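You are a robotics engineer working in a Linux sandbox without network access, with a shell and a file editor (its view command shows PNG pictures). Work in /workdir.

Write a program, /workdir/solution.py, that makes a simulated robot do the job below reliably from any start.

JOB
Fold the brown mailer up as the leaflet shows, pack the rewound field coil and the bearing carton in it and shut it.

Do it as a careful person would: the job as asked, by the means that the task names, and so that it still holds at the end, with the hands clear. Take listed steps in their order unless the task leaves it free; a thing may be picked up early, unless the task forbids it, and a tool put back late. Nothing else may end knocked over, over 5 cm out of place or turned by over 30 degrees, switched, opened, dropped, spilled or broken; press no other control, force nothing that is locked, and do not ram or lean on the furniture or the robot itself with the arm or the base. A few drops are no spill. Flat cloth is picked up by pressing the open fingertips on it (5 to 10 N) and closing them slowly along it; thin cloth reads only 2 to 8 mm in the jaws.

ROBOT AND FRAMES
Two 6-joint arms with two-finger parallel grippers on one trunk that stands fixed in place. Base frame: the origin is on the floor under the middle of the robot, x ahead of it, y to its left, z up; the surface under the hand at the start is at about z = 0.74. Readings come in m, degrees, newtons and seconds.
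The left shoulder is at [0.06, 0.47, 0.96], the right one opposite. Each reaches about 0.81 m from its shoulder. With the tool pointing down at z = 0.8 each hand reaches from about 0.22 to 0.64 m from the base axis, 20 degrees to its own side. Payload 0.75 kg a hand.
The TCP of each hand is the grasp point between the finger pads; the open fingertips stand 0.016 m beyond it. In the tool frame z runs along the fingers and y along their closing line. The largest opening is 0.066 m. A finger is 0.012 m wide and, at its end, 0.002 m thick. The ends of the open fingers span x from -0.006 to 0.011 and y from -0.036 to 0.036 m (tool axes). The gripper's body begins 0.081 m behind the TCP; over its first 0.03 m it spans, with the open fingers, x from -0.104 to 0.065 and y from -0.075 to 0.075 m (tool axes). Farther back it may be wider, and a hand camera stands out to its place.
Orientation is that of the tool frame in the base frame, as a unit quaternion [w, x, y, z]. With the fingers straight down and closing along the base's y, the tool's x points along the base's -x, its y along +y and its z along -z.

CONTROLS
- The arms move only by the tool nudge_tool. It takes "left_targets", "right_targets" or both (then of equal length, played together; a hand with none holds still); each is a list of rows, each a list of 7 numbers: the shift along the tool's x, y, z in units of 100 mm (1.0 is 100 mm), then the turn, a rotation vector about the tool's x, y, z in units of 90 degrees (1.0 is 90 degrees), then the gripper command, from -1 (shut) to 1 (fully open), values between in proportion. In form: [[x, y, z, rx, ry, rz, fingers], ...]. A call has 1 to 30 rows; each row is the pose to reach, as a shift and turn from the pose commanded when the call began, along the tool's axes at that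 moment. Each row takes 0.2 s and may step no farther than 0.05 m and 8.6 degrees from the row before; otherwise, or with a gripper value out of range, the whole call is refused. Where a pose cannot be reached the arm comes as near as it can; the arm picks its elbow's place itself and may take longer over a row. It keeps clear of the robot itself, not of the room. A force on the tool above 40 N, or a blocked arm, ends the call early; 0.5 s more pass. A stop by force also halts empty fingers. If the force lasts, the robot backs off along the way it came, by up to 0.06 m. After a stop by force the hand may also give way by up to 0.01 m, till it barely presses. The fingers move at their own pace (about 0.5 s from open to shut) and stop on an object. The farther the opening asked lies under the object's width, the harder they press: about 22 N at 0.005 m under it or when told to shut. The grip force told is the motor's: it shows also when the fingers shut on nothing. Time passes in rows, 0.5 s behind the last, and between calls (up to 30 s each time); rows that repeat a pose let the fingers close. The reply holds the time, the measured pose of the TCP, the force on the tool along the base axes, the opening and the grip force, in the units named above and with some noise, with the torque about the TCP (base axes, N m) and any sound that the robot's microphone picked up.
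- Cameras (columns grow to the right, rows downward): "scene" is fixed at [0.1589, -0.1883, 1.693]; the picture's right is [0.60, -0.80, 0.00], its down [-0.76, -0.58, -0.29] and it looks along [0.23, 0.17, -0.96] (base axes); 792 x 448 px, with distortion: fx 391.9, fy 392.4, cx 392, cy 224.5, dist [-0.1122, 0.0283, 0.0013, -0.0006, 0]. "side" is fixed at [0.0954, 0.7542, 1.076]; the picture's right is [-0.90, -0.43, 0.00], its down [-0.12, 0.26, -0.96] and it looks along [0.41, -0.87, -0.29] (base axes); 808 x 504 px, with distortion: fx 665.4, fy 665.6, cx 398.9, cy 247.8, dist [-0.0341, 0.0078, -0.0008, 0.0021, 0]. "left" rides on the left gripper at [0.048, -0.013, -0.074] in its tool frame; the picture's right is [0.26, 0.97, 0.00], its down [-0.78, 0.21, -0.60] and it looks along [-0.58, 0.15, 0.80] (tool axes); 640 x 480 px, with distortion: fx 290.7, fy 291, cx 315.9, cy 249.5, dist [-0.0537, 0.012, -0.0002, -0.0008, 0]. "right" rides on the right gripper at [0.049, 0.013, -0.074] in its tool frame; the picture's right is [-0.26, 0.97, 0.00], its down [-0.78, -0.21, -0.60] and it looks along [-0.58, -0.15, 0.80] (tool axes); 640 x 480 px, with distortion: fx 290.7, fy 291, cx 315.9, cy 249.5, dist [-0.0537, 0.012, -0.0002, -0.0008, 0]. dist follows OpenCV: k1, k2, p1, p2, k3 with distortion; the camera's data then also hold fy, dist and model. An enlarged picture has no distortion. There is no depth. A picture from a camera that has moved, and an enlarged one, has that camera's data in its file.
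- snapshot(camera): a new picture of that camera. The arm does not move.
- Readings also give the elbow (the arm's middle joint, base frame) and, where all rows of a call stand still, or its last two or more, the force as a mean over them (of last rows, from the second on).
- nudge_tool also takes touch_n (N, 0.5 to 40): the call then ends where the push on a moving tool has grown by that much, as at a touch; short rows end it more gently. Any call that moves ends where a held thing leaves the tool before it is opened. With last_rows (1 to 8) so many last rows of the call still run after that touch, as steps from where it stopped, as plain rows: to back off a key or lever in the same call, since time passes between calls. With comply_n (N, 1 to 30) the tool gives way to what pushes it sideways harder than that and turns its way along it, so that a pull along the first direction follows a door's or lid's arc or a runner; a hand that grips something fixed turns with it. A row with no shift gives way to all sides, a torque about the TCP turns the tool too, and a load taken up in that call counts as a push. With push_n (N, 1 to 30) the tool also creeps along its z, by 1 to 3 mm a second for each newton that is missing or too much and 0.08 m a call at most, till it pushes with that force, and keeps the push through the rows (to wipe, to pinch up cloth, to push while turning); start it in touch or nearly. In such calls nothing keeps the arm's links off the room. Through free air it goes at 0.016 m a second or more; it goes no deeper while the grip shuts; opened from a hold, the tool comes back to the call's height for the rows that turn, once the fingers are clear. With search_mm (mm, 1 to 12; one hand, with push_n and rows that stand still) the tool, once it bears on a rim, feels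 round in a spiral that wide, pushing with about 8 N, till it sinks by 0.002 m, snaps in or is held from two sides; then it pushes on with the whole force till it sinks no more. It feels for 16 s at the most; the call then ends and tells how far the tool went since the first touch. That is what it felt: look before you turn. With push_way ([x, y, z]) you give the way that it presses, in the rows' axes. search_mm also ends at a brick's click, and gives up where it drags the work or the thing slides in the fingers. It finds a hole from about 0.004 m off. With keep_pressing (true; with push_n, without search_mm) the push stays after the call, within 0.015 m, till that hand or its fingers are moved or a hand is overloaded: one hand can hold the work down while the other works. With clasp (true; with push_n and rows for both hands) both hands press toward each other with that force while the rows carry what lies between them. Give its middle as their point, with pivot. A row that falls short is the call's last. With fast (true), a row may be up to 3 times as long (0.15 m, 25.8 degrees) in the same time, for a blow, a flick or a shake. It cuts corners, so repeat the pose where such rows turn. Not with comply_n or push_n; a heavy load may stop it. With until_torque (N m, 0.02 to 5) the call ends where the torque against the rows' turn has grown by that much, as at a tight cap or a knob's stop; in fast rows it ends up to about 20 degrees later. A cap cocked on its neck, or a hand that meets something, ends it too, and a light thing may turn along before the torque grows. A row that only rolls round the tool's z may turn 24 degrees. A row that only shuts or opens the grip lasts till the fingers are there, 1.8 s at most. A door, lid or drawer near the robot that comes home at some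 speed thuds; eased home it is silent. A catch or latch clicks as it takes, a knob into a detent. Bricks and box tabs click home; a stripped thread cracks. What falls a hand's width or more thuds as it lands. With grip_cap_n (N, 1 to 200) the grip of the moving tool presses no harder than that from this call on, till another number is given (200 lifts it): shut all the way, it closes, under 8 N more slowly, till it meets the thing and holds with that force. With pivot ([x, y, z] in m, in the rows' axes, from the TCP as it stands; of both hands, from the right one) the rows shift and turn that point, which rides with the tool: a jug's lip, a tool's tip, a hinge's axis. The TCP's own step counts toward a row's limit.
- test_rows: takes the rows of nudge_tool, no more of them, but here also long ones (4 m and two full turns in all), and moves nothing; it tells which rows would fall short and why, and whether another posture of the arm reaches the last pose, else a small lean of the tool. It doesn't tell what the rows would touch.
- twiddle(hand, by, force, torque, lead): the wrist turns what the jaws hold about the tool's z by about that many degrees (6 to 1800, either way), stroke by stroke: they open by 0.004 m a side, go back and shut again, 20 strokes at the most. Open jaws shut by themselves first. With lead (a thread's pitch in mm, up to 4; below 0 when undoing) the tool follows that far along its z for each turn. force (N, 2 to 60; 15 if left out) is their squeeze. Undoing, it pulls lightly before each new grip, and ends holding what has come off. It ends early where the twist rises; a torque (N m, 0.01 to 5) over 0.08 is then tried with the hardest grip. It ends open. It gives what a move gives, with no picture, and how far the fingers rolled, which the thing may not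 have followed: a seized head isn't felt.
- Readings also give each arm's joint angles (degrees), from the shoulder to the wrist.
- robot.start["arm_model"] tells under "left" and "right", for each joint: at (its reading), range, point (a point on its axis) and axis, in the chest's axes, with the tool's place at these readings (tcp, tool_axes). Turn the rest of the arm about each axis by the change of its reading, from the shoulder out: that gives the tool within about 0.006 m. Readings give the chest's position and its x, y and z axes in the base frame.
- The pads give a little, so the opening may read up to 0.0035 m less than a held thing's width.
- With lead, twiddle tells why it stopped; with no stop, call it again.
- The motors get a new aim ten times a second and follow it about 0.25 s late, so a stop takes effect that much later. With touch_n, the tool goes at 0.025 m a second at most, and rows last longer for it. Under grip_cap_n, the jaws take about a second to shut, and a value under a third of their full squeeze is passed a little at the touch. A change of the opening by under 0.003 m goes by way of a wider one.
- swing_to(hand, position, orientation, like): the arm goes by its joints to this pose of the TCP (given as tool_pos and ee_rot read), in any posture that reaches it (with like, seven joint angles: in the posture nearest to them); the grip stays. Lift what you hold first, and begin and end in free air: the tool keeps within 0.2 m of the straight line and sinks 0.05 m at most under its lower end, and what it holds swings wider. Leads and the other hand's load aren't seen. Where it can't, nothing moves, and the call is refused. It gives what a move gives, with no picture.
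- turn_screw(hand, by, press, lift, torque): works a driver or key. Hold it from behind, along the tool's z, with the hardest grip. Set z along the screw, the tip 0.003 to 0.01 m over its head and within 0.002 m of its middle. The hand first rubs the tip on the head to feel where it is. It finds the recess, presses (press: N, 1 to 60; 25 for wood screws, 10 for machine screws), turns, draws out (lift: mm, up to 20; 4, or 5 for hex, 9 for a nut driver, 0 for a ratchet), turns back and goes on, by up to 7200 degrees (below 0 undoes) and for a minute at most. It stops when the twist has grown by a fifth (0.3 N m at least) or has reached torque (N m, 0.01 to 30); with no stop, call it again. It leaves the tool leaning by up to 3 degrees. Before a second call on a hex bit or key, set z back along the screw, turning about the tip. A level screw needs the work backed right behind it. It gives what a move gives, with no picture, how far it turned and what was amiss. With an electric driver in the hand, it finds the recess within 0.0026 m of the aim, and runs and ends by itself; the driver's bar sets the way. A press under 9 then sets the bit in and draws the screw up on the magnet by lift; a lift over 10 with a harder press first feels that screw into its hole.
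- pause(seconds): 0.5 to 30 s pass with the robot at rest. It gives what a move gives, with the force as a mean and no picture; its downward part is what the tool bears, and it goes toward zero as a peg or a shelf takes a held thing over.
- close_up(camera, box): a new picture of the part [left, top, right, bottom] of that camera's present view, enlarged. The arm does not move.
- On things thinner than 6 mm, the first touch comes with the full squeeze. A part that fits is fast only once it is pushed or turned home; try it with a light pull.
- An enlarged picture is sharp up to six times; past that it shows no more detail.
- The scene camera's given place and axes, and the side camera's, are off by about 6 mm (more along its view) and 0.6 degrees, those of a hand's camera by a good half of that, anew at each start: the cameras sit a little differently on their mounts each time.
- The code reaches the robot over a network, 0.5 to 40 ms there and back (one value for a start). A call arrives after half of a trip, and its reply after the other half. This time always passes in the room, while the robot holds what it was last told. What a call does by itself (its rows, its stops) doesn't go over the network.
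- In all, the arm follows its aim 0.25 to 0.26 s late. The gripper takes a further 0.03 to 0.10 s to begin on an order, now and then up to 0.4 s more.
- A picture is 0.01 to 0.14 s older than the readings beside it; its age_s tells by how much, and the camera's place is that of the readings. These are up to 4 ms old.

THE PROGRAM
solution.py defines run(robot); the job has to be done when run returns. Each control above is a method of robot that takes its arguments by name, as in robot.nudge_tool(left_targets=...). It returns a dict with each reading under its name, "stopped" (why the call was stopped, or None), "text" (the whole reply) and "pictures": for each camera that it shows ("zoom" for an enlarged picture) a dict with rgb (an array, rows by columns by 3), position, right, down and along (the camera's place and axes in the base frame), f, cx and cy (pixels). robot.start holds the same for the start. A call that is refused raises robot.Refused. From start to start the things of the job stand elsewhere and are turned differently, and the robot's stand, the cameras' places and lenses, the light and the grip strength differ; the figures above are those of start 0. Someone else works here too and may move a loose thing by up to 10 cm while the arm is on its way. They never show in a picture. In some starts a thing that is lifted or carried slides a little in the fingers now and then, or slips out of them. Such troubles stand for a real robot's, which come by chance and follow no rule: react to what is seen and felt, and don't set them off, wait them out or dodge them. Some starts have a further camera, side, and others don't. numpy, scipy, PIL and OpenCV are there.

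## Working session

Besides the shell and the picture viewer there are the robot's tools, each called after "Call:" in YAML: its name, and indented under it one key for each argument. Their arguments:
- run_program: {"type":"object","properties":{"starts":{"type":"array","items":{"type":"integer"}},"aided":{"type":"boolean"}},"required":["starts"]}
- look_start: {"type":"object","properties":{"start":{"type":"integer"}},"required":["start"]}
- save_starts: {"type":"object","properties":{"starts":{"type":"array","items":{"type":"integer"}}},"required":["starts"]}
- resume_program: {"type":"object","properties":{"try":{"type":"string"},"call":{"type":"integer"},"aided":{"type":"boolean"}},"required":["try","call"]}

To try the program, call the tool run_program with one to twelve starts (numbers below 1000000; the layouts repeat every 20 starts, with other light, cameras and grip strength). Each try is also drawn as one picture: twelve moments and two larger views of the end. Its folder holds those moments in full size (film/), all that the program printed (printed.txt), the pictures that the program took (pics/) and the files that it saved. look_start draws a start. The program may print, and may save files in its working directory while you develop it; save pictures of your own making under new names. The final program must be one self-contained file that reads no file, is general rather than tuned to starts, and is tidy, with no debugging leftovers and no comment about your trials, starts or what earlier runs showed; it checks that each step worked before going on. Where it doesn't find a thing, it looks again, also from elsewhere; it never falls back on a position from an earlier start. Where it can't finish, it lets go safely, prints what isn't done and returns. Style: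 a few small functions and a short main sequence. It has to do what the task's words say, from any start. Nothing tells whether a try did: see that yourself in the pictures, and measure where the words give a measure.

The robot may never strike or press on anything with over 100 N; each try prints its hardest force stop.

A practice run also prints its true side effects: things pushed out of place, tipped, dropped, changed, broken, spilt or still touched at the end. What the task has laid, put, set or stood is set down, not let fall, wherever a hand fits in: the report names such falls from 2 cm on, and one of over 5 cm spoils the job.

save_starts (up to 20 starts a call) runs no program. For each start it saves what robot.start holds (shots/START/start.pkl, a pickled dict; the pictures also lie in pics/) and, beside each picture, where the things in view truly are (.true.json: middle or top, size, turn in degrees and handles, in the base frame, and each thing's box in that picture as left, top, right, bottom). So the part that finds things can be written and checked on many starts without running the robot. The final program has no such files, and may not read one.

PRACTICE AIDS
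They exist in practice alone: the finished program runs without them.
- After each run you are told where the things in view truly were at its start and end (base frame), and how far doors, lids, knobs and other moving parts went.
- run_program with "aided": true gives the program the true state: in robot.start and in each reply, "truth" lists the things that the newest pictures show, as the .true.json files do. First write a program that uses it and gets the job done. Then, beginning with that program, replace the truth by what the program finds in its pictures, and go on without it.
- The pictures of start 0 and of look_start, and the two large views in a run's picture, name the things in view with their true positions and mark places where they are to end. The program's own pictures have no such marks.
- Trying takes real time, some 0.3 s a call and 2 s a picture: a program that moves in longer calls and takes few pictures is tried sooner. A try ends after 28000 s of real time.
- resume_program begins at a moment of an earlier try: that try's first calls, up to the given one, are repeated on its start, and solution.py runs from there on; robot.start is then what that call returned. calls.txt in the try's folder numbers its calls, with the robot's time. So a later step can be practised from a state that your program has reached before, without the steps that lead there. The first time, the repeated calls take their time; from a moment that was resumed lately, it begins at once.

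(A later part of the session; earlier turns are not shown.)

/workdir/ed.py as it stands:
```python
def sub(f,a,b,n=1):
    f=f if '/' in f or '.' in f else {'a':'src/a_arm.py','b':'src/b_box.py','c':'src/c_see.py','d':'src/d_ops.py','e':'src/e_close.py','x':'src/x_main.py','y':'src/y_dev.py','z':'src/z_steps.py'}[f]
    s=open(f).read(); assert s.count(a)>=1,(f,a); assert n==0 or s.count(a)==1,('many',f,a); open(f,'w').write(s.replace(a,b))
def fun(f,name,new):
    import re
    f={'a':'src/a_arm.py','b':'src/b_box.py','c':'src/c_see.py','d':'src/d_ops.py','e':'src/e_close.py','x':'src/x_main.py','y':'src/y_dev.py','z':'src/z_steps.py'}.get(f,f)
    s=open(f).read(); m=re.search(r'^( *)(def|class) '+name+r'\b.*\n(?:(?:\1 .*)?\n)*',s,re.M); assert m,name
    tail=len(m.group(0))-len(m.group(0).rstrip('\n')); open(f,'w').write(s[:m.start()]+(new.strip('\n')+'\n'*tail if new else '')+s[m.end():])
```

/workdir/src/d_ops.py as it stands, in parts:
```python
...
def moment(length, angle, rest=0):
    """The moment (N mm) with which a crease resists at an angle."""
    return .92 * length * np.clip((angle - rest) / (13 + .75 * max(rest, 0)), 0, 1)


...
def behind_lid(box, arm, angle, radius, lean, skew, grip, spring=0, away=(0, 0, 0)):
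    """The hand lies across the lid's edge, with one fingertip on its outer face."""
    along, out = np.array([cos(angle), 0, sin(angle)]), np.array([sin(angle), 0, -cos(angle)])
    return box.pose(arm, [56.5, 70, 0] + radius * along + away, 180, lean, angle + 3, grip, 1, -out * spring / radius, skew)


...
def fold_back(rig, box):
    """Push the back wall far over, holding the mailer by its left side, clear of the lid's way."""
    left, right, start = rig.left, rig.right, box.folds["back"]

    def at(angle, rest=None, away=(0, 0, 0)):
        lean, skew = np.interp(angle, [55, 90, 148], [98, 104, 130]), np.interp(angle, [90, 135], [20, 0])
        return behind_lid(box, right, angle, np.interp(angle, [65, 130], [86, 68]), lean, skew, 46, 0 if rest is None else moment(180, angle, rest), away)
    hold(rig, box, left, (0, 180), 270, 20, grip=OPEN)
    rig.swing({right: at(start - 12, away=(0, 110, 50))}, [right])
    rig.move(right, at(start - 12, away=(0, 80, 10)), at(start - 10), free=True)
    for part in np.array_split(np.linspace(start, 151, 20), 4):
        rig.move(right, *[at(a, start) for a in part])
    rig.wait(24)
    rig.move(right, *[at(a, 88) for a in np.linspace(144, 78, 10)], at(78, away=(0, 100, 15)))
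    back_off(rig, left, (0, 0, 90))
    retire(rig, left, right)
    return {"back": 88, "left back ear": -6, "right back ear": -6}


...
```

```bash
cd /workdir; for d in runs/050_start4 runs/049_start1 runs/049_start2 runs/049_start16; do echo $d; grep -B5 -A3 -m1 "B=1[3-6][0-9]" $d/lines.txt | cut -c1-120; done
```

```text
runs/050_start4
135 t271 R30 tip(129,-167,135.0) e(0.9,-1.1,0.1) op45.6 | 
136 t272 R3 tip(102,-184,125.8) e(1.1,-0.5,-0.2) op45.6 | 
137 t274 R6 tip(95,-72,76.9) e(-2.4,0.8,-0.6) op45.6 | 
138 t275 R6 tip(55,-76,84.0) e(1.2,-1.3,-0.7) op45.7 | B=76
139 t277 R5 tip(18,-77,69.5) e(-3.6,0.1,-0.5) op45.7 | B=104 at=(339,42,1,h0,t0)
140 t278 R5 tip(-8,-81,42.3) e(-8.8,0.6,-3.1) op45.7 | B=134
141 t280 R5 tip(-6,-84,31.9) e(3.2,0.7,11.2) op46.5 | B=140 lbe=-6 rbe=-6 at=(339,42,0,h0,t0)
142 t292 | B=143 lbe=-16 rbe=-16 at=(339,42,1,h0,t0)
143 t296 R17 tip(53,-174,97.7) e(1.6,0.6,-1.4) op45.8 | lbe=-3 rbe=-3
runs/049_start1
134 t249 R30 tip(141,-157,142.1) e(12.1,8.4,6.4) op45.7 | 
135 t250 R4 tip(100,-182,125.9) e(-0.4,1.4,0.0) op45.7 | 
136 t252 R6 tip(94,-71,76.0) e(-3.8,2.0,-1.4) op45.7 | ro=0
137 t254 R6 tip(55,-75,81.7) e(0.4,-0.0,-3.0) op46.0 | B=76
138 t255 R5 tip(18,-77,66.7) e(-3.2,0.3,-3.3) op46.1 | B=104 at=(349,44,1,h0,t0)
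139 t257 R5 tip(-7,-81,42.0) e(-7.9,0.7,-3.4) op46.1 | B=134
140 t259 R5 tip(-5,-84,31.0) e(4.2,1.1,10.3) op46.5 | B=140 lbe=-6 rbe=-6 at=(349,44,0,h0,t0)
141 t271 | B=144 lbe=-16 rbe=-16 at=(349,44,1,h0,t0)
142 t275 R17 tip(52,-177,95.9) e(0.4,-2.3,-3.3) op45.5 | lbe=-4 li=1 rbe=-4
runs/049_start2
153 t265 R30 tip(114,-173,131.0) e(13.9,10.2,4.2) op45.9 | at=(342,44,1,h-1,t0)
154 t266 R2 tip(98,-182,126.6) e(-0.0,1.5,-0.4) op45.9 | 
155 t268 R6 tip(94,-72,78.9) e(-2.2,1.7,0.4) op45.9 | ro=0
156 t269 R6 tip(52,-75,82.0) e(-0.4,-0.2,-2.4) op45.8 | B=78
157 t271 R5 tip(19,-78,67.8) e(-2.4,-0.2,-1.5) op46.1 | B=104 at=(340,44,1,h-1,t0)
158 t272 R5 tip(-8,-81,41.8) e(-9.0,0.2,-3.2) op46.2 | B=134 li=1
159 t274 R5 tip(-6,-84,30.3) e(3.3,0.8,9.5) op46.9 | lbe=-7 li=0 rbe=-7 at=(340,44,0,h-1,t0)
160 t287 | lbe=-19 li=1 rbe=-19 at=(340,44,1,h-1,t0)
161 t291 R17 tip(51,-175,99.1) e(-0.8,-0.4,-0.0) op46.2 | lbe=-7 lt=-1 rbe=-7
runs/049_start16
106 t212 R30 tip(144,-160,140.4) e(12.6,5.2,5.4) op46.2 | 
107 t214 R4 tip(102,-184,123.1) e(-0.7,-1.2,-1.6) op46.2 | 
108 t215 R6 tip(98,-72,75.5) e(-1.5,1.1,-0.8) op46.2 | 
109 t217 R6 tip(56,-75,83.3) e(0.2,-0.5,-1.8) op46.0 | B=75
110 t219 R5 tip(18,-77,69.0) e(-4.9,-0.1,-1.8) op46.3 | B=104 at=(345,42,1,h1,t0)
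111 t220 R5 tip(-7,-81,43.6) e(-8.6,0.2,-2.3) op46.4 | B=133
112 t222 R5 tip(-7,-85,30.4) e(3.1,0.2,9.7) op47.1 | B=141 lbe=-7 rbe=-7 at=(345,42,0,h1,t0)
113 t234 | lbe=-19 rbe=-19
114 t238 R17 tip(52,-175,98.0) e(0.8,-0.6,-1.2) op45.6 | lbe=-7 lt=-1 li=1 rbe=-7 at=(344,42,1,h1,t0)
```

```bash
cd /workdir; python3 - <<'E'
from ed import *
sub('d','''        return behind_lid(box, right, angle, np.interp(angle, [65, 130], [86, 68]), lean, skew, 46, 0 if rest is None else moment(180, angle, rest), away)
''','''        spring = 0 if rest is None else moment(180, angle, rest) + np.interp(angle, [136, 150], [0, 400])
        return behind_lid(box, right, angle, np.interp(angle, [65, 130, 150], [86, 68, 64]), lean, skew, 46, spring, away)
''')
sub('d','np.linspace(start, 151, 20), 4)','np.linspace(start, 150, 20), 4)')
sub('d','"left back ear": -6, "right back ear": -6','"left back ear": -10, "right back ear": -10')
E
python3 mk.py warm lid
```

```text
(no output)
```

Call:
run_program:
  starts: [4,8,12,13,5,19]
  aided: true

```text
start 4: the program ran to its end; ended at 987 s after 520 calls; force stops 0; side effects: none; picture: runs/051_start4/film.png
truly, at the start (base frame, m): brown mailer middle [0.412, 0.117, 0.741], turned -58.0 degrees; rewound field coil middle [0.37, -0.232, 0.748], turned -41.0 degrees; brown mailer inside top [0.416, 0.119, 0.743], turned -58.0 degrees; bearing carton middle [0.576, -0.221, 0.748], turned 27.0 degrees; brown mailer front wall middle [0.338, 0.07, 0.741], turned to 0.0 degrees (shut 90.0, open 0.0); brown mailer left front ear middle [0.278, 0.168, 0.741], turned to -0.0 degrees (shut 90.0, open 0.0); brown mailer left outer wall middle [0.346, 0.223, 0.741], turned to -0.0 degrees (shut 90.0, open 0.0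); brown mailer right front ear middle [0.401, -0.026, 0.741], turned to -0.0 degrees (shut 90.0, open 0.0); brown mailer left wall top middle [0.327, 0.252, 0.741], turned to 0.0 degrees (shut 90.0, open 0.0); brown mailer left inner wall middle [0.309, 0.281, 0.741], turned to 0.0 degrees (shut 90.0, open 0.0); brown mailer right outer wall middle [0.479, 0.012, 0.741], turned to -0.0 degrees (shut 90.0, open 0.0); brown mailer back wall middle [0.487, 0.164, 0.741], turned to -0.0 degrees (shut 90.0, open 0.0); brown mailer left back ear middle [0.424, 0.261, 0.741], turned to 0.0 degrees (shut 90.0, open 0.0); brown mailer right wall top middle [0.498, -0.018, 0.741], turned to 0.0 degrees (shut 90.0, open 0.0); brown mailer right back ear middle [0.547, 0.066, 0.741], turned to 0.0 degrees (shut 90.0, open 0.0); brown mailer right inner wall middle [0.516, -0.047, 0.741], turned to 0.0 degrees (shut 90.0, open 0.0)
truly, at the end (base frame, m): brown mailer middle [0.348, 0.039, 0.741], turned -84.0 degrees; rewound field coil middle [0.352, 0.074, 0.751], turned 3.0 degrees; brown mailer inside top [0.352, 0.04, 0.743], turned -84.0 degrees; bearing carton middle [0.359, 0.012, 0.751], turned 96.0 degrees; brown mailer left wall top middle [0.339, 0.129, 0.805], turned to 78.7 degrees (shut 90.0, open 0.0); brown mailer left outer wall middle [0.338, 0.132, 0.773], turned to 89.7 degrees (shut 90.0, open 0.0); red link plug middle [0.36, 0.399, 0.762], turned -90.0 degrees; brown mailer left back ear middle [0.37, 0.132, 0.772], turned to 89.5 degrees (shut 90.0, open 0.0); brown mailer left inner wall middle [0.339, 0.125, 0.775], turned to 100.5 degrees (shut 90.0, open 0.0); brown mailer left lid wing middle [0.342, 0.12, 0.779], turned to 92.0 degrees (shut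 90.0, open 0.0); brown mailer left front ear middle [0.304, 0.125, 0.774], turned to 89.5 degrees (shut 90.0, open 0.0); yellow pilot lamp middle [0.42, 0.401, 0.763], turned -90.0 degrees; brown mailer right wall top middle [0.357, -0.051, 0.805], turned to 87.2 degrees (shut 90.0, open 0.0); brown mailer right outer wall middle [0.357, -0.054, 0.773], turned to 89.6 degrees (shut 90.0, open 0.0); brown mailer right front ear middle [0.322, -0.054, 0.774], turned to 89.8 degrees (shut 90.0, open 0.0); blue link plug middle [0.36, 0.445, 0.762], turned -90.0 degrees
truly, parts that move: brown mailer front wall turns from 90 (shut) to 0 (open) degrees: 0 at the start, 0 to 145.9 on the way, 83.7 at the end; brown mailer left front ear turns from 90 (shut) to 0 (open) degrees: -0 at the start, -26.4 to 168.7 on the way, 89.5 at the end; brown mailer left outer wall turns from 90 (shut) to 0 (open) degrees: -0 at the start, -0.1 to 91.2 on the way, 89.7 at the end; brown mailer right front ear turns from 90 (shut) to 0 (open) degrees: -0 at the start, -26.4 to 165 on the way, 89.8 at the end; brown mailer left wall top turns from 90 (shut) to 0 (open) degrees: 0 at the start, -0.4 to 85.9 on the way, 78.7 at the end; brown mailer left inner wall turns from 90 (shut) to 0 (open) degrees: 0 at the start, 0 to 111.6 on the way, 100.5 at the end; brown mailer right outer wall turns from 90 (shut) to 0 (open) degrees: -0 at the start, -0 to 90.6 on the way, 89.6 at the end; brown mailer back wall turns from 90 (shut) to 0 (open) degrees: -0 at the start, -0 to 151.2 on the way, 90.2 at the end
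cal True [0.8 1.6] 0.25
SOUND 288 sideL click, click
SOUND 347 sideR click, click
last done: lid moves: warm front front front front front front back back back earsL earsL earsR earsR sideL sideL sideL sideR sideR coil coil carton crease wingL wingR lid

start 8: the program ran to its end; ended at 778 s after 437 calls; force stops 0; side effects: none; picture: runs/051_start8/film.png
truly, at the start (base frame, m): brown mailer middle [0.327, -0.017, 0.741], turned -86.0 degrees; rewound field coil middle [0.544, -0.228, 0.748], turned -84.0 degrees; brown mailer inside top [0.331, -0.016, 0.743], turned -86.0 degrees; bearing carton middle [0.383, -0.321, 0.748], turned 1.0 degrees; brown mailer left outer wall middle [0.318, 0.108, 0.741], turned to -0.0 degrees (shut 90.0, open 0.0); brown mailer back wall middle [0.415, -0.011, 0.741], turned to -0.0 degrees (shut 90.0, open 0.0); brown mailer left back ear middle [0.405, 0.104, 0.741], turned to 0.0 degrees (shut 90.0, open 0.0); brown mailer left wall top middle [0.316, 0.143, 0.741], turned to 0.0 degrees (shut 90.0, open 0.0); brown mailer front wall middle [0.239, -0.022, 0.741], turned to -0.0 degrees (shut 90.0, open 0.0); brown mailer left front ear middle [0.232, 0.092, 0.741], turned to -0.0 degrees (shut 90.0, open 0.0); brown mailer left inner wall middle [0.314, 0.177, 0.741], turned to 0.0 degrees (shut 90.0, open 0.0); brown mailer left lid wing middle [0.494, 0.1, 0.741], turned to 0.0 degrees (shut 90.0, open 0.0); brown mailer lid middle [0.501, -0.005, 0.741], turned to -0.0 degrees (shut 90.0, open 0.0); brown mailer right inner wall middle [0.34, -0.21, 0.741], turned to 0.0 degrees (shut 90.0, open 0.0); brown mailer right back ear middle [0.421, -0.125, 0.741], turned to 0.0 degrees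 (shut 90.0, open 0.0); brown mailer right outer wall middle [0.335, -0.141, 0.741], turned to -0.0 degrees (shut 90.0, open 0.0)
truly, at the end (base frame, m): brown mailer middle [0.35, 0.053, 0.741], turned -90.0 degrees; rewound field coil middle [0.54, -0.239, 0.748], turned -84.0 degrees; brown mailer inside top [0.354, 0.053, 0.743], turned -90.0 degrees; bearing carton middle [0.383, -0.321, 0.748], turned 1.0 degrees; red link plug middle [0.36, 0.299, 0.762], turned -90.0 degrees; brown mailer left lid wing middle [0.418, 0.158, 0.859], turned to 1.2 degrees (shut 90.0, open 0.0); blue link plug middle [0.36, 0.345, 0.762], turned -90.0 degrees; yellow pilot lamp middle [0.42, 0.301, 0.763], turned -90.0 degrees; brown mailer left wall top middle [0.35, 0.143, 0.805], turned to 83.1 degrees (shut 90.0, open 0.0); red pilot lamp middle [0.42, 0.345, 0.763], turned -90.0 degrees; lamp block middle [0.39, 0.345, 0.747], turned -90.0 degrees; brown mailer left outer wall middle [0.35, 0.147, 0.773], turned to 89.6 degrees (shut 90.0, open 0.0); yellow link plug middle [0.36, 0.391, 0.762], turned -90.0 degrees; brown mailer left inner wall middle [0.35, 0.139, 0.774], turned to 96.1 degrees (shut 90.0, open 0.0); brown mailer left back ear middle [0.385, 0.143, 0.774], turned to 89.5 degrees (shut 90.0, open 0.0); brown mailer left front ear middle [0.319, 0.143, 0.772], turned to 89.5 degrees (shut 90.0, open 0.0)
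truly, parts that move: brown mailer left outer wall turns from 90 (shut) to 0 (open) degrees: -0 at the start, -0.1 to 91.6 on the way, 89.6 at the end; brown mailer back wall turns from 90 (shut) to 0 (open) degrees: -0 at the start, -0 to 134.5 on the way, 84.4 at the end; brown mailer left back ear turns from 90 (shut) to 0 (open) degrees: 0 at the start, -32.1 to 150.3 on the way, 89.5 at the end; brown mailer left wall top turns from 90 (shut) to 0 (open) degrees: 0 at the start, -0.4 to 99 on the way, 83.1 at the end; brown mailer front wall turns from 90 (shut) to 0 (open) degrees: -0 at the start, -0 to 145.6 on the way, 89.1 at the end; brown mailer left front ear turns from 90 (shut) to 0 (open) degrees: -0 at the start, -25.6 to 165.9 on the way, 89.5 at the end; brown mailer left inner wall turns from 90 (shut) to 0 (open) degrees: 0 at the start, 0 to 109.8 on the way, 96.1 at the end; brown mailer left lid wing turns from 90 (shut) to 0 (open) degrees: 0 at the start, -2 to 1.9 on the way, 1.2 at the end
cal True [2.  0.1] 0.41
SOUND 253 sideL click, click
SOUND 313 sideR click, click
FAIL could not pack the rewound field coil
last done: sideR moves: warm front front front front back back back earsL earsL earsR earsR sideL sideL sideR sideR coil coil coil coil coil

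start 12: the program ran to its end; ended at 977 s after 515 calls; force stops 1, the hardest at 40 N; side effects: none; picture: runs/051_start12/film.png
truly, at the start (base frame, m): brown mailer middle [0.325, 0.065, 0.741], turned -58.0 degrees; rewound field coil middle [0.327, -0.199, 0.748], turned -5.0 degrees; brown mailer inside top [0.329, 0.067, 0.743], turned -58.0 degrees; bearing carton middle [0.461, -0.206, 0.748], turned 80.0 degrees; brown mailer back wall middle [0.4, 0.112, 0.741], turned to -0.0 degrees (shut 90.0, open 0.0); brown mailer left outer wall middle [0.259, 0.171, 0.741], turned to -0.0 degrees (shut 90.0, open 0.0); brown mailer left back ear middle [0.337, 0.208, 0.741], turned to 0.0 degrees (shut 90.0, open 0.0); brown mailer front wall middle [0.251, 0.018, 0.741], turned to 0.0 degrees (shut 90.0, open 0.0); brown mailer left wall top middle [0.24, 0.2, 0.741], turned to 0.0 degrees (shut 90.0, open 0.0); brown mailer left front ear middle [0.191, 0.116, 0.741], turned to -0.0 degrees (shut 90.0, open 0.0); brown mailer lid middle [0.473, 0.158, 0.741], turned to -0.0 degrees (shut 90.0, open 0.0); brown mailer right back ear middle [0.46, 0.014, 0.741], turned to 0.0 degrees (shut 90.0, open 0.0); brown mailer left lid wing middle [0.417, 0.247, 0.741], turned to 0.0 degrees (shut 90.0, open 0.0); brown mailer right outer wall middle [0.392, -0.041, 0.741], turned to -0.0 degrees (shut 90.0, open 0.0); brown mailer left inner wall middle [0.222, 0.229, 0.741], turned to 0.0 degrees (shut 90.0, open 0.0); brown mailer right front ear middle [0.313, -0.079, 0.741], turned to -0.0 degrees (shut 90.0, open 0.0)
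truly, at the end (base frame, m): brown mailer middle [0.344, 0.037, 0.741], turned -87.0 degrees; rewound field coil middle [0.35, 0.071, 0.751], turned -176.0 degrees; brown mailer inside top [0.348, 0.038, 0.743], turned -87.0 degrees; bearing carton middle [0.356, 0.009, 0.751], turned 3.0 degrees; brown mailer left wall top middle [0.339, 0.127, 0.805], turned to 81.2 degrees (shut 90.0, open 0.0); brown mailer left outer wall middle [0.339, 0.131, 0.773], turned to 89.6 degrees (shut 90.0, open 0.0); brown mailer left back ear middle [0.37, 0.129, 0.771], turned to 89.5 degrees (shut 90.0, open 0.0); brown mailer left inner wall middle [0.339, 0.124, 0.775], turned to 98.1 degrees (shut 90.0, open 0.0); brown mailer left lid wing middle [0.341, 0.118, 0.779], turned to 92.4 degrees (shut 90.0, open 0.0); yellow pilot lamp middle [0.32, 0.401, 0.763], turned -90.0 degrees; brown mailer left front ear middle [0.304, 0.125, 0.774], turned to 89.7 degrees (shut 90.0, open 0.0); brown mailer right wall top middle [0.349, -0.053, 0.805], turned to 82.4 degrees (shut 90.0, open 0.0); red link plug middle [0.26, 0.399, 0.762], turned -90.0 degrees; brown mailer right outer wall middle [0.349, -0.056, 0.773], turned to 89.6 degrees (shut 90.0, open 0.0); brown mailer right front ear middle [0.314, -0.054, 0.774], turned to 89.8 degrees (shut 90.0, open 0.0); brown mailer right inner wall middle [0.349, -0.049, 0.774], turned to 96.9 degrees (shut 90.0, open 0.0)
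truly, parts that move: brown mailer back wall turns from 90 (shut) to 0 (open) degrees: -0 at the start, -0.6 to 142.4 on the way, 90.6 at the end; brown mailer left outer wall turns from 90 (shut) to 0 (open) degrees: -0 at the start, -0 to 91.2 on the way, 89.6 at the end; brown mailer left back ear turns from 90 (shut) to 0 (open) degrees: 0 at the start, -29.2 to 152.3 on the way, 89.5 at the end; brown mailer front wall turns from 90 (shut) to 0 (open) degrees: 0 at the start, 0 to 145.4 on the way, 83.3 at the end; brown mailer left wall top turns from 90 (shut) to 0 (open) degrees: 0 at the start, -0.6 to 99.2 on the way, 81.2 at the end; brown mailer left front ear turns from 90 (shut) to 0 (open) degrees: -0 at the start, -25 to 162.6 on the way, 89.7 at the end; brown mailer lid turns from 90 (shut) to 0 (open) degrees: -0 at the start, -3.1 to 91.8 on the way, 91.8 at the end; brown mailer right back ear turns from 90 (shut) to 0 (open) degrees: 0 at the start, -29.2 to 149.9 on the way, 89.5 at the end
cal True [4.4 3.7] 0.77
STOP 68 front row 6 (left hand): th t 40 N (th []
SOUND 280 sideL click, click
SOUND 340 sideR click, click
last done: lid moves: warm front front front front front front back back back earsL earsL earsR earsR sideL sideL sideR sideR coil carton crease wingL wingR wingR lid

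start 13: the program ran to its end; ended at 1047 s after 563 calls; force stops 2, the hardest at 40 N; side effects: none; picture: runs/051_start13/film.png
truly, at the start (base frame, m): brown mailer middle [0.286, -0.042, 0.741], turned -57.0 degrees; rewound field coil middle [0.484, -0.219, 0.748], turned 115.0 degrees; brown mailer inside top [0.289, -0.04, 0.743], turned -57.0 degrees; bearing carton middle [0.246, -0.235, 0.748], turned 39.0 degrees; brown mailer back wall middle [0.36, 0.006, 0.741], turned to -0.0 degrees (shut 90.0, open 0.0); brown mailer left outer wall middle [0.218, 0.063, 0.741], turned to -0.0 degrees (shut 90.0, open 0.0); brown mailer left back ear middle [0.296, 0.102, 0.741], turned to 0.0 degrees (shut 90.0, open 0.0); brown mailer left wall top middle [0.199, 0.093, 0.741], turned to 0.0 degrees (shut 90.0, open 0.0); brown mailer front wall middle [0.212, -0.089, 0.741], turned to 0.0 degrees (shut 90.0, open 0.0); brown mailer left front ear middle [0.151, 0.008, 0.741], turned to -0.0 degrees (shut 90.0, open 0.0); brown mailer lid middle [0.433, 0.053, 0.741], turned to -0.0 degrees (shut 90.0, open 0.0); brown mailer left inner wall middle [0.181, 0.121, 0.741], turned to 0.0 degrees (shut 90.0, open 0.0); brown mailer left lid wing middle [0.376, 0.141, 0.741], turned to 0.0 degrees (shut 90.0, open 0.0); brown mailer right back ear middle [0.421, -0.091, 0.741], turned to 0.0 degrees (shut 90.0, open 0.0); brown mailer right outer wall middle [0.354, -0.147, 0.741], turned to -0.0 degrees (shut 90.0, open 0.0); brown mailer right front ear middle [0.275, -0.185, 0.741], turned to -0.0 degrees (shut 90.0, open 0.0)
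truly, at the end (base frame, m): brown mailer middle [0.355, 0.045, 0.741], turned -86.0 degrees; rewound field coil middle [0.365, 0.079, 0.751], turned 0.0 degrees; brown mailer inside top [0.359, 0.045, 0.743], turned -86.0 degrees; bearing carton middle [0.364, 0.015, 0.751], turned -175.0 degrees; yellow pilot lamp middle [0.32, 0.351, 0.763], turned -90.0 degrees; brown mailer left wall top middle [0.348, 0.135, 0.805], turned to 81.4 degrees (shut 90.0, open 0.0); brown mailer left outer wall middle [0.348, 0.138, 0.773], turned to 89.6 degrees (shut 90.0, open 0.0); red link plug middle [0.26, 0.349, 0.762], turned -90.0 degrees; brown mailer left back ear middle [0.379, 0.137, 0.771], turned to 89.5 degrees (shut 90.0, open 0.0); brown mailer left inner wall middle [0.348, 0.131, 0.775], turned to 97.9 degrees (shut 90.0, open 0.0); brown mailer left lid wing middle [0.35, 0.126, 0.779], turned to 91.8 degrees (shut 90.0, open 0.0); red pilot lamp middle [0.32, 0.395, 0.763], turned -90.0 degrees; brown mailer left front ear middle [0.313, 0.132, 0.774], turned to 89.5 degrees (shut 90.0, open 0.0); brown mailer right wall top middle [0.362, -0.045, 0.805], turned to 83.2 degrees (shut 90.0, open 0.0); blue link plug middle [0.26, 0.395, 0.762], turned -90.0 degrees; lamp block middle [0.29, 0.395, 0.747], turned -90.0 degrees
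truly, parts that move: brown mailer back wall turns from 90 (shut) to 0 (open) degrees: -0 at the start, -0.5 to 147.4 on the way, 91.1 at the end; brown mailer left outer wall turns from 90 (shut) to 0 (open) degrees: -0 at the start, -4.4 to 91.2 on the way, 89.6 at the end; brown mailer left back ear turns from 90 (shut) to 0 (open) degrees: 0 at the start, -28.6 to 150.7 on the way, 89.5 at the end; brown mailer left wall top turns from 90 (shut) to 0 (open) degrees: 0 at the start, -0.4 to 98.2 on the way, 81.4 at the end; brown mailer front wall turns from 90 (shut) to 0 (open) degrees: 0 at the start, 0 to 143.2 on the way, 83.4 at the end; brown mailer left front ear turns from 90 (shut) to 0 (open) degrees: -0 at the start, -18.6 to 149.6 on the way, 89.5 at the end; brown mailer lid turns from 90 (shut) to 0 (open) degrees: -0 at the start, -4 to 91.4 on the way, 91.3 at the end; brown mailer left inner wall turns from 90 (shut) to 0 (open) degrees: 0 at the start, -0.1 to 110.6 on the way, 97.9 at the end
cal True [-5.  -2.2] 0.36
STOP 76 front row 1 (left hand): th t 40 N (th []
STOP 170 back ght hand): the force  the readin []
STOP 250 earsR   ["row 15 (row 15: the arm can't take that pose from "]
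SOUND 327 sideL click, click
SOUND 389 sideR click, click
last done: lid moves: warm front front front front front front front back back back earsL earsL earsL earsL earsR earsR sideL sideL sideR sideR coil carton crease wingL wingR lid lid

start 5: the program ran to its end; ended at 890 s after 484 calls; force stops 1, the hardest at 40 N; side effects: none; picture: runs/051_start5/film.png
truly, at the start (base frame, m): brown mailer middle [0.261, 0.075, 0.741], turned -74.0 degrees; rewound field coil middle [0.477, -0.209, 0.748], turned -117.0 degrees; brown mailer inside top [0.265, 0.076, 0.743], turned -74.0 degrees; bearing carton middle [0.218, -0.255, 0.748], turned 61.0 degrees; brown mailer back wall middle [0.346, 0.099, 0.741], turned to -0.0 degrees (shut 90.0, open 0.0); brown mailer right inner wall middle [0.313, -0.112, 0.741], turned to 0.0 degrees (shut 90.0, open 0.0); brown mailer lid middle [0.429, 0.122, 0.741], turned to -0.0 degrees (shut 90.0, open 0.0); brown mailer left back ear middle [0.313, 0.209, 0.741], turned to 0.0 degrees (shut 90.0, open 0.0); brown mailer right wall top middle [0.304, -0.079, 0.741], turned to 0.0 degrees (shut 90.0, open 0.0); brown mailer right back ear middle [0.375, -0.012, 0.741], turned to 0.0 degrees (shut 90.0, open 0.0); brown mailer left lid wing middle [0.401, 0.224, 0.741], turned to 0.0 degrees (shut 90.0, open 0.0); brown mailer right lid wing middle [0.458, 0.021, 0.741], turned to 0.0 degrees (shut 90.0, open 0.0); brown mailer left outer wall middle [0.227, 0.195, 0.741], turned to -0.0 degrees (shut 90.0, open 0.0); brown mailer right outer wall middle [0.295, -0.045, 0.741], turned to -0.0 degrees (shut 90.0, open 0.0); brown mailer tuck flap middle [0.508, 0.144, 0.741], turned to -0.0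 degrees (shut 90.0, open 0.0); brown mailer front wall middle [0.176, 0.051, 0.741], turned to 0.0 degrees (shut 90.0, open 0.0)
truly, at the end (base frame, m): brown mailer middle [0.356, 0.042, 0.741], turned -91.0 degrees; rewound field coil middle [0.477, -0.209, 0.748], turned -117.0 degrees; brown mailer inside top [0.36, 0.042, 0.743], turned -91.0 degrees; bearing carton middle [0.218, -0.255, 0.748], turned 61.0 degrees; brown mailer left wall top middle [0.359, 0.175, 0.794], turned to 33.2 degrees (shut 90.0, open 0.0); brown mailer left lid wing middle [0.413, 0.137, 0.861], turned to 52.8 degrees (shut 90.0, open 0.0); brown mailer left inner wall middle [0.358, 0.146, 0.808], turned to 75.4 degrees (shut 90.0, open 0.0); yellow pilot lamp middle [0.32, 0.351, 0.763], turned -90.0 degrees; brown mailer right inner wall middle [0.352, -0.152, 0.744], turned to 1.0 degrees (shut 90.0, open 0.0); brown mailer left outer wall middle [0.359, 0.155, 0.766], turned to 51.4 degrees (shut 90.0, open 0.0); red link plug middle [0.26, 0.349, 0.762], turned -90.0 degrees; brown mailer right lid wing middle [0.427, -0.065, 0.859], turned to 0.8 degrees (shut 90.0, open 0.0); red pilot lamp middle [0.32, 0.395, 0.763], turned -90.0 degrees; brown mailer left front ear middle [0.325, 0.134, 0.773], turned to 84.8 degrees (shut 90.0, open 0.0); brown mailer left back ear middle [0.394, 0.132, 0.775], turned to 87.1 degrees (shut 90.0, open 0.0); brown mailer right wall top middle [0.353, -0.118, 0.742], turned to 0.9 degrees (shut 90.0, open 0.0)
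truly, parts that move: brown mailer back wall turns from 90 (shut) to 0 (open) degrees: -0 at the start, -0.6 to 134.4 on the way, 82.9 at the end; brown mailer right inner wall turns from 90 (shut) to 0 (open) degrees: 0 at the start, -0.1 to 1.3 on the way, 1 at the end; brown mailer lid turns from 90 (shut) to 0 (open) degrees: -0 at the start, -1.5 to 2.4 on the way, -0.9 at the end; brown mailer left back ear turns from 90 (shut) to 0 (open) degrees: 0 at the start, -29.2 to 147.9 on the way, 87.1 at the end; brown mailer right wall top turns from 90 (shut) to 0 (open) degrees: 0 at the start, 0 to 2 on the way, 0.9 at the end; brown mailer right back ear turns from 90 (shut) to 0 (open) degrees: 0 at the start, -29.2 to 150.8 on the way, 89.3 at the end; brown mailer left lid wing turns from 90 (shut) to 0 (open) degrees: 0 at the start, 0 to 114.2 on the way, 52.8 at the end; brown mailer right lid wing turns from 90 (shut) to 0 (open) degrees: 0 at the start, 0 to 9.9 on the way, 0.8 at the end
cal True [-7.5 -1.8] 0.84
STOP 93 front row 2 (left hand): th t 40 N (th []
FAIL could not roll the left wall in
last done: earsR moves: warm front front front front front front front front back back back earsL earsL earsL earsL earsR sideL sideL sideL sideL sideL sideL

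start 19: the program ran to its end; ended at 835 s after 473 calls; force stops 2, the hardest at 40 N; side effects: none; picture: runs/051_start19/film.png
truly, at the start (base frame, m): brown mailer middle [0.312, 0.057, 0.741], turned -112.0 degrees; rewound field coil middle [0.274, -0.252, 0.748], turned -120.0 degrees; brown mailer inside top [0.316, 0.056, 0.743], turned -112.0 degrees; bearing carton middle [0.387, -0.237, 0.748], turned -105.0 degrees; brown mailer front wall middle [0.231, 0.09, 0.741], turned to 0.0 degrees (shut 90.0, open 0.0); brown mailer right outer wall middle [0.265, -0.059, 0.741], turned to -0.0 degrees (shut 90.0, open 0.0); brown mailer back wall middle [0.394, 0.024, 0.741], turned to -0.0 degrees (shut 90.0, open 0.0); brown mailer right front ear middle [0.189, -0.017, 0.741], turned to -0.0 degrees (shut 90.0, open 0.0); brown mailer right inner wall middle [0.239, -0.123, 0.741], turned to 0.0 degrees (shut 90.0, open 0.0); brown mailer right wall top middle [0.252, -0.091, 0.741], turned to 0.0 degrees (shut 90.0, open 0.0); brown mailer right back ear middle [0.349, -0.082, 0.741], turned to 0.0 degrees (shut 90.0, open 0.0); brown mailer left outer wall middle [0.359, 0.173, 0.741], turned to -0.0 degrees (shut 90.0, open 0.0); brown mailer left front ear middle [0.275, 0.196, 0.741], turned to -0.0 degrees (shut 90.0, open 0.0); brown mailer left back ear middle [0.436, 0.131, 0.741], turned to 0.0 degrees (shut 90.0, open 0.0); brown mailer left wall top middle [0.373, 0.205, 0.741], turned to 0.0 degrees (shut 90.0, open 0.0); brown mailer right lid wing middle [0.435, -0.106, 0.741], turned to 0.0 degrees (shut 90.0, open 0.0)
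truly, at the end (base frame, m): brown mailer middle [0.356, 0.046, 0.741], turned -87.0 degrees; rewound field coil middle [0.269, -0.252, 0.748], turned -122.0 degrees; brown mailer inside top [0.36, 0.046, 0.743], turned -87.0 degrees; bearing carton middle [0.387, -0.237, 0.748], turned -105.0 degrees; brown mailer left lid wing middle [0.42, 0.154, 0.859], turned to 0.7 degrees (shut 90.0, open 0.0); yellow pilot lamp middle [0.37, 0.351, 0.763], turned -90.0 degrees; red link plug middle [0.31, 0.349, 0.762], turned -90.0 degrees; brown mailer left wall top middle [0.351, 0.136, 0.805], turned to 81.2 degrees (shut 90.0, open 0.0); brown mailer left outer wall middle [0.351, 0.139, 0.773], turned to 89.6 degrees (shut 90.0, open 0.0); red pilot lamp middle [0.37, 0.395, 0.763], turned -90.0 degrees; brown mailer left inner wall middle [0.351, 0.132, 0.775], turned to 98.1 degrees (shut 90.0, open 0.0); brown mailer left back ear middle [0.386, 0.138, 0.774], turned to 89.5 degrees (shut 90.0, open 0.0); brown mailer left front ear middle [0.319, 0.134, 0.772], turned to 89.5 degrees (shut 90.0, open 0.0); blue link plug middle [0.31, 0.395, 0.762], turned -90.0 degrees; lamp block middle [0.34, 0.395, 0.747], turned -90.0 degrees; brown mailer right lid wing middle [0.429, -0.056, 0.859], turned to 3.3 degrees (shut 90.0, open 0.0)
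truly, parts that move: brown mailer front wall turns from 90 (shut) to 0 (open) degrees: 0 at the start, 0 to 147 on the way, 88.4 at the end; brown mailer right outer wall turns from 90 (shut) to 0 (open) degrees: -0 at the start, -0 to 90.4 on the way, 89.6 at the end; brown mailer back wall turns from 90 (shut) to 0 (open) degrees: -0 at the start, -0.5 to 135.3 on the way, 83.9 at the end; brown mailer right front ear turns from 90 (shut) to 0 (open) degrees: -0 at the start, -27.9 to 153.7 on the way, 89.5 at the end; brown mailer right inner wall turns from 90 (shut) to 0 (open) degrees: 0 at the start, -0.1 to 106.1 on the way, 98 at the end; brown mailer right wall top turns from 90 (shut) to 0 (open) degrees: 0 at the start, 0 to 90.1 on the way, 81.2 at the end; brown mailer right back ear turns from 90 (shut) to 0 (open) degrees: 0 at the start, -33.2 to 147.2 on the way, 89.5 at the end; brown mailer left outer wall turns from 90 (shut) to 0 (open) degrees: -0 at the start, -0 to 91.7 on the way, 89.6 at the end
cal True [1.3 0.7] -0.04
STOP 48 front row 4 (left hand): th t 40 N (th []
STOP 77 front row 2 (left hand): th t 40 N (th []
SOUND 289 sideL click, click
SOUND 348 sideR click, click
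FAIL could not pack the rewound field coil
last done: sideR moves: warm front front front front front front back back back earsL earsL earsR earsR sideL sideL sideR sideR coil coil coil coil coil
```

```bash
cd /workdir; cp -r src old/src_051; grep -h "##" runs/051_*/lines.txt | cut -c1-110 | sort | uniq -c; for s in 4 8 12 13 5 19; do echo == $s; grep -B3 -A1 -m1 "R17 tip(5" runs/051_start$s/lines.txt | cut -c1-125 | head -4;  grep -- "-- look.* back" runs/051_start$s/lines.txt | tail -1 | cut -c1-90; done
```

```text
      1 ## fold_ears: right hand out of reach, approached as far as the arm can
     10 ## pack: a place is out of the right arm's reach
      1 ## raise_front: stopped in row 1 (left hand): the force on the tool passed its limit a
      2 ## raise_front: stopped in row 2 (left hand): the force on the tool passed its limit a
      1 ## raise_front: stopped in row 4 (left hand): the force on the tool passed its limit a
      1 ## raise_front: stopped in row 6 (left hand): the force on the tool passed its limit a
== 4
-- look 161 back (334,45,-1) F=71 B=92 lfe=-12 lbe=-21 rfe=-12 rbe=-21
== 8
-- look 140 back (335,48,-1) F=86 B=90 lfe=-11 lbe=-16 lw=1 rfe=-14 rbe=-10 rw=2
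== 12
-- look 167 back (332,48,-1) F=76 B=89 lfe=-11 lbe=-14 lw=1 rfe=-11 rbe=-14 rw=2
== 13
-- look 177 back (325,46,-2) F=79 B=83 lfe=-7 lbe=-12 lw=1 rfe=-14 rbe=-10 ro=1
== 5
-- look 195 back (333,43,-2) F=75 B=89 lfe=-13 lbe=-14 lw=1 rfe=-14 rbe=-10 rw=1
== 19
-- look 175 back (332,46,-2) F=77 B=90 lfe=-13 lbe=-17 lw=1 rfe=-14 rbe=-10 rw=1
```

```bash
cd /workdir; for s in 12:68 13:76 5:93 19:48 19:77; do n=${s#*:}; echo == $s; grep -B4 -A1 "^$n t" runs/051_start${s%:*}/lines.txt | cut -c1-112; done; grep -B3 "^170 t" runs/051_start13/lines.txt | cut -c1-150;  grep -B3 -A1 "^250 t" runs/051_start13/lines.txt | cut -c1-150
```

```text
== 12:68
64 t114 L2 tip(-82,1,2.8) e(-1.2,1.1,1.0) op58.1 | at=(356,52,0,h-39,t0)
65 t115 L2 tip(-82,1,2.8) e(-1.2,1.1,1.0) op58.1 | 
66 t116 L2 tip(-82,1,2.3) e(-4.3,1.2,1.2) op57.5 | at=(356,52,1,h-39,t0)
67 t118 L1 tip(-81,1,5.8) e(-4.2,1.1,1.3) op56.7 | F=7 at=(356,52,0,h-39,t0)
68 t120 L6 tip(-73,0,22.1) e(-4.1,0.2,2.4) op64.9 | F=13 at=(360,47,0,h-39,t0) !stopped in row 6 (left hand): th
## raise_front: stopped in row 6 (left hand): the force on the tool passed its limit a
== 13:76
72 t127 L2 tip(-81,-0,2.5) e(-0.3,-0.2,0.7) op57.2 | 
73 t128 L2 tip(-81,-0,2.1) e(-4.2,-0.1,0.9) op57.1 | at=(368,61,0,h-40,t0)
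74 t129 L1 tip(-81,-0,5.1) e(-4.3,-0.1,0.6) op56.3 | F=7
75 t131 L6 tip(-72,-1,20.9) e(-2.1,-0.7,0.5) op54.1 | F=44 at=(369,60,0,h-40,t0)
76 t132 L2 tip(-72,-1,22.1) e(0.2,-0.9,-0.8) op56.8 | F=17 ro=1 at=(370,59,1,h-40,t0) !stopped in row 1 (left ha
## raise_front: stopped in row 1 (left hand): the force on the tool passed its limit a
== 5:93
89 t150 L2 tip(-83,0,1.7) e(-1.7,0.3,-0.1) op58.3 | 
90 t151 L2 tip(-83,0,1.2) e(-5.3,0.1,0.0) op58.3 | at=(360,66,0,h-39,t0)
91 t152 L1 tip(-83,-0,4.7) e(-5.1,-0.1,0.2) op57.6 | F=7
92 t154 L6 tip(-75,-0,20.1) e(-4.0,-0.4,-0.8) op53.9 | F=44 ro=1 at=(360,65,0,h-39,t0)
93 t155 L2 tip(-76,-0,21.9) e(-3.7,-0.6,-1.2) op55.6 | F=17 lo=1 at=(361,64,1,h-39,t0) !stopped in row 2 (left h
## raise_front: stopped in row 2 (left hand): the force on the tool passed its limit a
== 19:48
44 t85 L2 tip(-80,1,2.8) e(0.9,0.9,1.0) op61.9 | 
45 t86 L2 tip(-80,1,2.8) e(0.9,0.9,1.0) op61.9 | 
46 t88 L2 tip(-82,1,2.5) e(-2.7,0.8,1.5) op57.8 | at=(358,58,1,h-37,t0)
47 t89 L1 tip(-81,0,5.8) e(-4.0,0.4,1.3) op55.6 | F=7 at=(358,58,0,h-38,t0)
48 t90 L6 tip(-78,0,14.1) e(-12.9,-0.1,-3.5) op60.3 | F=4 at=(361,54,1,h-38,t0) !stopped in row 4 (left hand): t
## raise_front: stopped in row 4 (left hand): the force on the tool passed its limit a
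== 19:77
73 t124 L2 tip(-81,-0,3.0) e(0.3,-0.3,1.2) op59.0 | 
74 t125 L2 tip(-81,-0,2.6) e(-3.1,-0.1,1.5) op59.0 | 
75 t126 L1 tip(-81,-0,5.8) e(-3.0,-0.1,1.2) op58.3 | F=10 at=(357,57,0,h-40,t0)
76 t128 L6 tip(-72,0,21.6) e(-1.5,-0.4,0.6) op54.9 | F=48 at=(357,56,0,h-40,t0)
77 t128 L2 tip(-73,0,23.5) e(-0.1,-0.3,0.2) op60.6 | F=18 ro=1 at=(359,55,0,h-40,t0) !stopped in row 2 (left han
## raise_front: stopped in row 2 (left hand): the force on the tool passed its limit a
167 t300 R5 tip(19,-78,67.3) e(-3.1,-0.3,-3.1) op46.3 | B=102 at=(335,49,1,h-1,t0)
168 t301 R5 tip(-7,-83,40.4) e(-7.9,-0.9,-4.1) op46.3 | B=133 at=(334,48,1,h-1,t0)
169 t303 R5 tip(-4,-86,26.0) e(3.0,-1.0,9.9) op48.4 | B=142 lbe=-8 rbe=-8 at=(334,48,0,h-1,t0)
170 t310 | B=147 lbe=-29 rbe=-29 at=(332,48,0,h-2,t0) !stopped (right hand): the force on the tool passed its limit at 40 N (the readings are from aft
247 t478 L4 tip(-13,24,9.5) e(1.6,-1.3,-1.8) op0.0 | 
248 t479 L3 tip(-15,25,4.5) e(0.1,0.1,0.3) op0.0 | 
249 t480 L1 tip(-15,25,4.2) e(0.0,0.1,-0.0) op0.0 | lw=0
250 t483 R26 tip(206,-212,192.4) e(110.0,-40.8,69.3) op0.1 | at=(353,43,0,h0,t0)
## fold_ears: right hand out of reach, approached as far as the arm can
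```

```bash
cd /workdir; grep -A4 "^170 t" runs/051_start13/lines.txt | cut -c1-130 | tail -4; f=runs/051_start5/lines.txt; grep -- "-- look" $f | sed -n '12,30p' | cut -c1-125; grep -B7 -A3 -m1 "lw=[1-9][0-9]" <(sed -n '/== back/,$p' $f) | cut -c1-140
```

```text
171 t315 R18 tip(74,-180,118.3) e(21.4,-5.9,18.6) op46.2 | lbe=-12 rbe=-12 rw=0 at=(330,48,1,h-2,t0)
172 t316 L4 tip(3,175,102.2) e(2.9,-4.5,7.3) op65.8 | at=(330,48,0,h-2,t0)
173 t323 L30 tip(10,206,136.0) e(2.9,-2.7,9.1) op65.8 R30 tip(31,-284,159.1) e(11.9,-5.5,14.8) op66.1 | 
174 t325 L8 tip(20,223,153.1) e(1.2,-2.4,8.8) op65.8 R8 tip(30,-284,159.1) e(11.6,-5.7,14.8) op66.1 | 
-- look 195 back (333,43,-2) F=75 B=89 lfe=-13 lbe=-14 lw=1 rfe=-14 rbe=-10 rw=1
-- look 207 earsL (349,41,-0) F=85 B=86 lfe=-13 lbe=-14 lw=1 rfe=-14 rbe=-10 rw=1
-- look 230 earsL (356,34,-6) F=85 B=87 lfe=-13 lbe=34 lw=53 rfe=-14 rbe=-10 rw=1
-- look 242 earsL (349,41,-1) F=86 B=85 lfe=-13 lbe=34 lw=53 rfe=-14 rbe=-10 rw=1
-- look 265 earsL (349,40,-1) F=82 B=78 lfe=81 lbe=88 lw=67 rfe=-14 rbe=-10 rw=1
-- look 288 earsR (353,45,3) F=75 B=80 lfe=81 lbe=88 lw=67 rfe=89 rbe=89 rw=1
-- look 310 sideL (355,40,2) F=86 B=70 lfe=81 lbe=88 lw=56 lo=44 lt=31 li=10 rfe=89 rbe=89 rw=1 rt=1 ri=1
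-- look 358 sideL (355,39,2) F=88 B=79 lfe=85 lbe=87 lw=67 lo=51 lt=33 li=76 rfe=89 rbe=89 rw=1 rt=1 ri=1
-- look 396 sideL (355,39,2) F=87 B=80 lfe=85 lbe=88 lw=53 lo=51 lt=33 li=74 rfe=89 rbe=89 rw=1 ro=1 rt=1 ri=1
-- look 434 sideL (358,40,2) F=88 B=81 lfe=85 lbe=88 lw=54 lo=51 lt=33 li=75 rfe=89 rbe=89 rw=1 ro=1 rt=1 ri=1
-- look 446 sideL (349,43,-0) F=87 B=80 lfe=84 lbe=88 lw=54 lo=51 lt=33 li=74 rfe=89 rbe=89 rw=1 ro=1 rt=1 ri=1
-- look 484 sideL (349,42,-0) F=88 B=81 lfe=85 lbe=87 lw=53 lo=51 lt=33 li=75 rfe=89 rbe=89 rw=1 ro=1 rt=1 ri=1
216 t405 L6 tip(63,86,30.1) e(29.9,27.7,0.5) op0.0 | L=0 lbe=61 at=(358,38,0,h-3,t0)
217 t416 | at=(359,37,0,h-4,t0)
218 t418 L9 tip(23,160,67.8) e(3.1,-2.2,0.0) op0.0 | B=89 lbe=34 at=(346,43,0,h4,t0)
219 t419 L4 tip(-84,167,121.0) e(1.4,1.0,0.4) op0.0 | B=88
220 t421 L5 tip(-83,124,38.8) e(0.0,0.8,-1.8) op0.0 | 
221 t423 L7 tip(-33,124,43.0) e(2.8,-0.7,0.7) op0.0 | 
222 t425 L7 tip(-6,98,39.2) e(9.9,8.5,0.4) op0.0 | B=93 lw=6 at=(357,37,0,h-3,t0)
223 t426 L6 tip(-29,59,31.1) e(3.1,1.2,1.4) op0.0 | B=89 L=1 lw=89 at=(363,33,0,h-7,t0)
224 t437 | B=90 lw=91
225 t439 L9 tip(-19,161,65.2) e(0.8,-0.6,-2.6) op0.0 | B=88 lw=53
226 t441 R6 tip(-23,-134,105.3) e(1.0,0.7,1.0) op0.0 | at=(363,34,0,h-7,t0)
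```

```bash
cd /workdir; f=runs/051_start13/lines.txt; sed -n '/== wingR/,$p' $f | cut -c1-175 | awk 'NR==1 || /L=|T=|look|B=/' | head -44
```

```text
== wingR 523
-- look 536 lid (353,45,1) F=86 B=89 T=57 lfe=90 lbe=90 lw=92 lo=90 lt=81 li=98 rfe=90 rbe=90 rw=103 ro=90 rt=82 ri=90
542 t1002 R2 tip(25,-68,195.5) e(-0.3,-0.8,-0.5) op1.8 | T=56
543 t1005 R9 tip(-30,-69,166.0) e(-0.5,-1.9,-2.8) op1.8 | L=26 T=57 at=(357,47,0,h2,t0)
544 t1008 R11 tip(-64,-68,117.2) e(0.2,-1.2,-0.3) op1.8 | L=50 T=65 at=(356,47,0,h1,t0)
547 t1012 L3 tip(11,-1,102.5) e(-1.7,-1.0,-0.7) op0.3 | L=51 T=64
548 t1014 L5 tip(11,0,100.7) e(-0.5,0.4,-1.4) op0.3 R5 tip(-54,-65,101.1) e(-3.5,1.6,-0.9) op1.8 | L=52 T=91 at=(357,49,0,h1,t0)
549 t1015 L3 tip(12,2,99.2) e(2.2,2.4,-0.6) op0.3 R3 tip(-43,-65,91.2) e(-2.0,2.1,-1.7) op1.6 | L=56 T=104 at=(361,51,0,h2,t0)
550 t1016 L3 tip(8,3,90.9) e(4.4,2.5,0.6) op0.3 R3 tip(-43,-66,74.2) e(2.5,1.3,0.2) op2.2 | L=65 T=105 rw=104 at=(362,51,0,h3,t0)
551 t1017 R2 tip(-50,-66,73.7) e(0.8,1.1,-1.4) op2.1 | F=84 T=99 rw=103 at=(360,50,0,h2,t0)
552 t1018 R2 tip(-50,-65,74.2) e(0.7,1.8,-1.0) op7.7 | F=83 L=66 rw=104 rt=83 ri=96 at=(360,50,0,h3,t0)
555 t1022 L6 tip(-3,-1,74.9) e(-1.5,-0.6,1.7) op0.3 | L=82 T=95
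556 t1023 L3 tip(-4,1,65.2) e(-1.9,1.1,1.3) op0.3 | L=91 T=88 at=(355,46,0,h4,t0)
-- look 563 lid (349,43,5) F=84 B=90 L=91 T=88 lfe=90 lbe=90 lw=92 lo=90 lt=81 li=98 rfe=90 rbe=90 rw=90 ro=90 rt=83 ri=90
```

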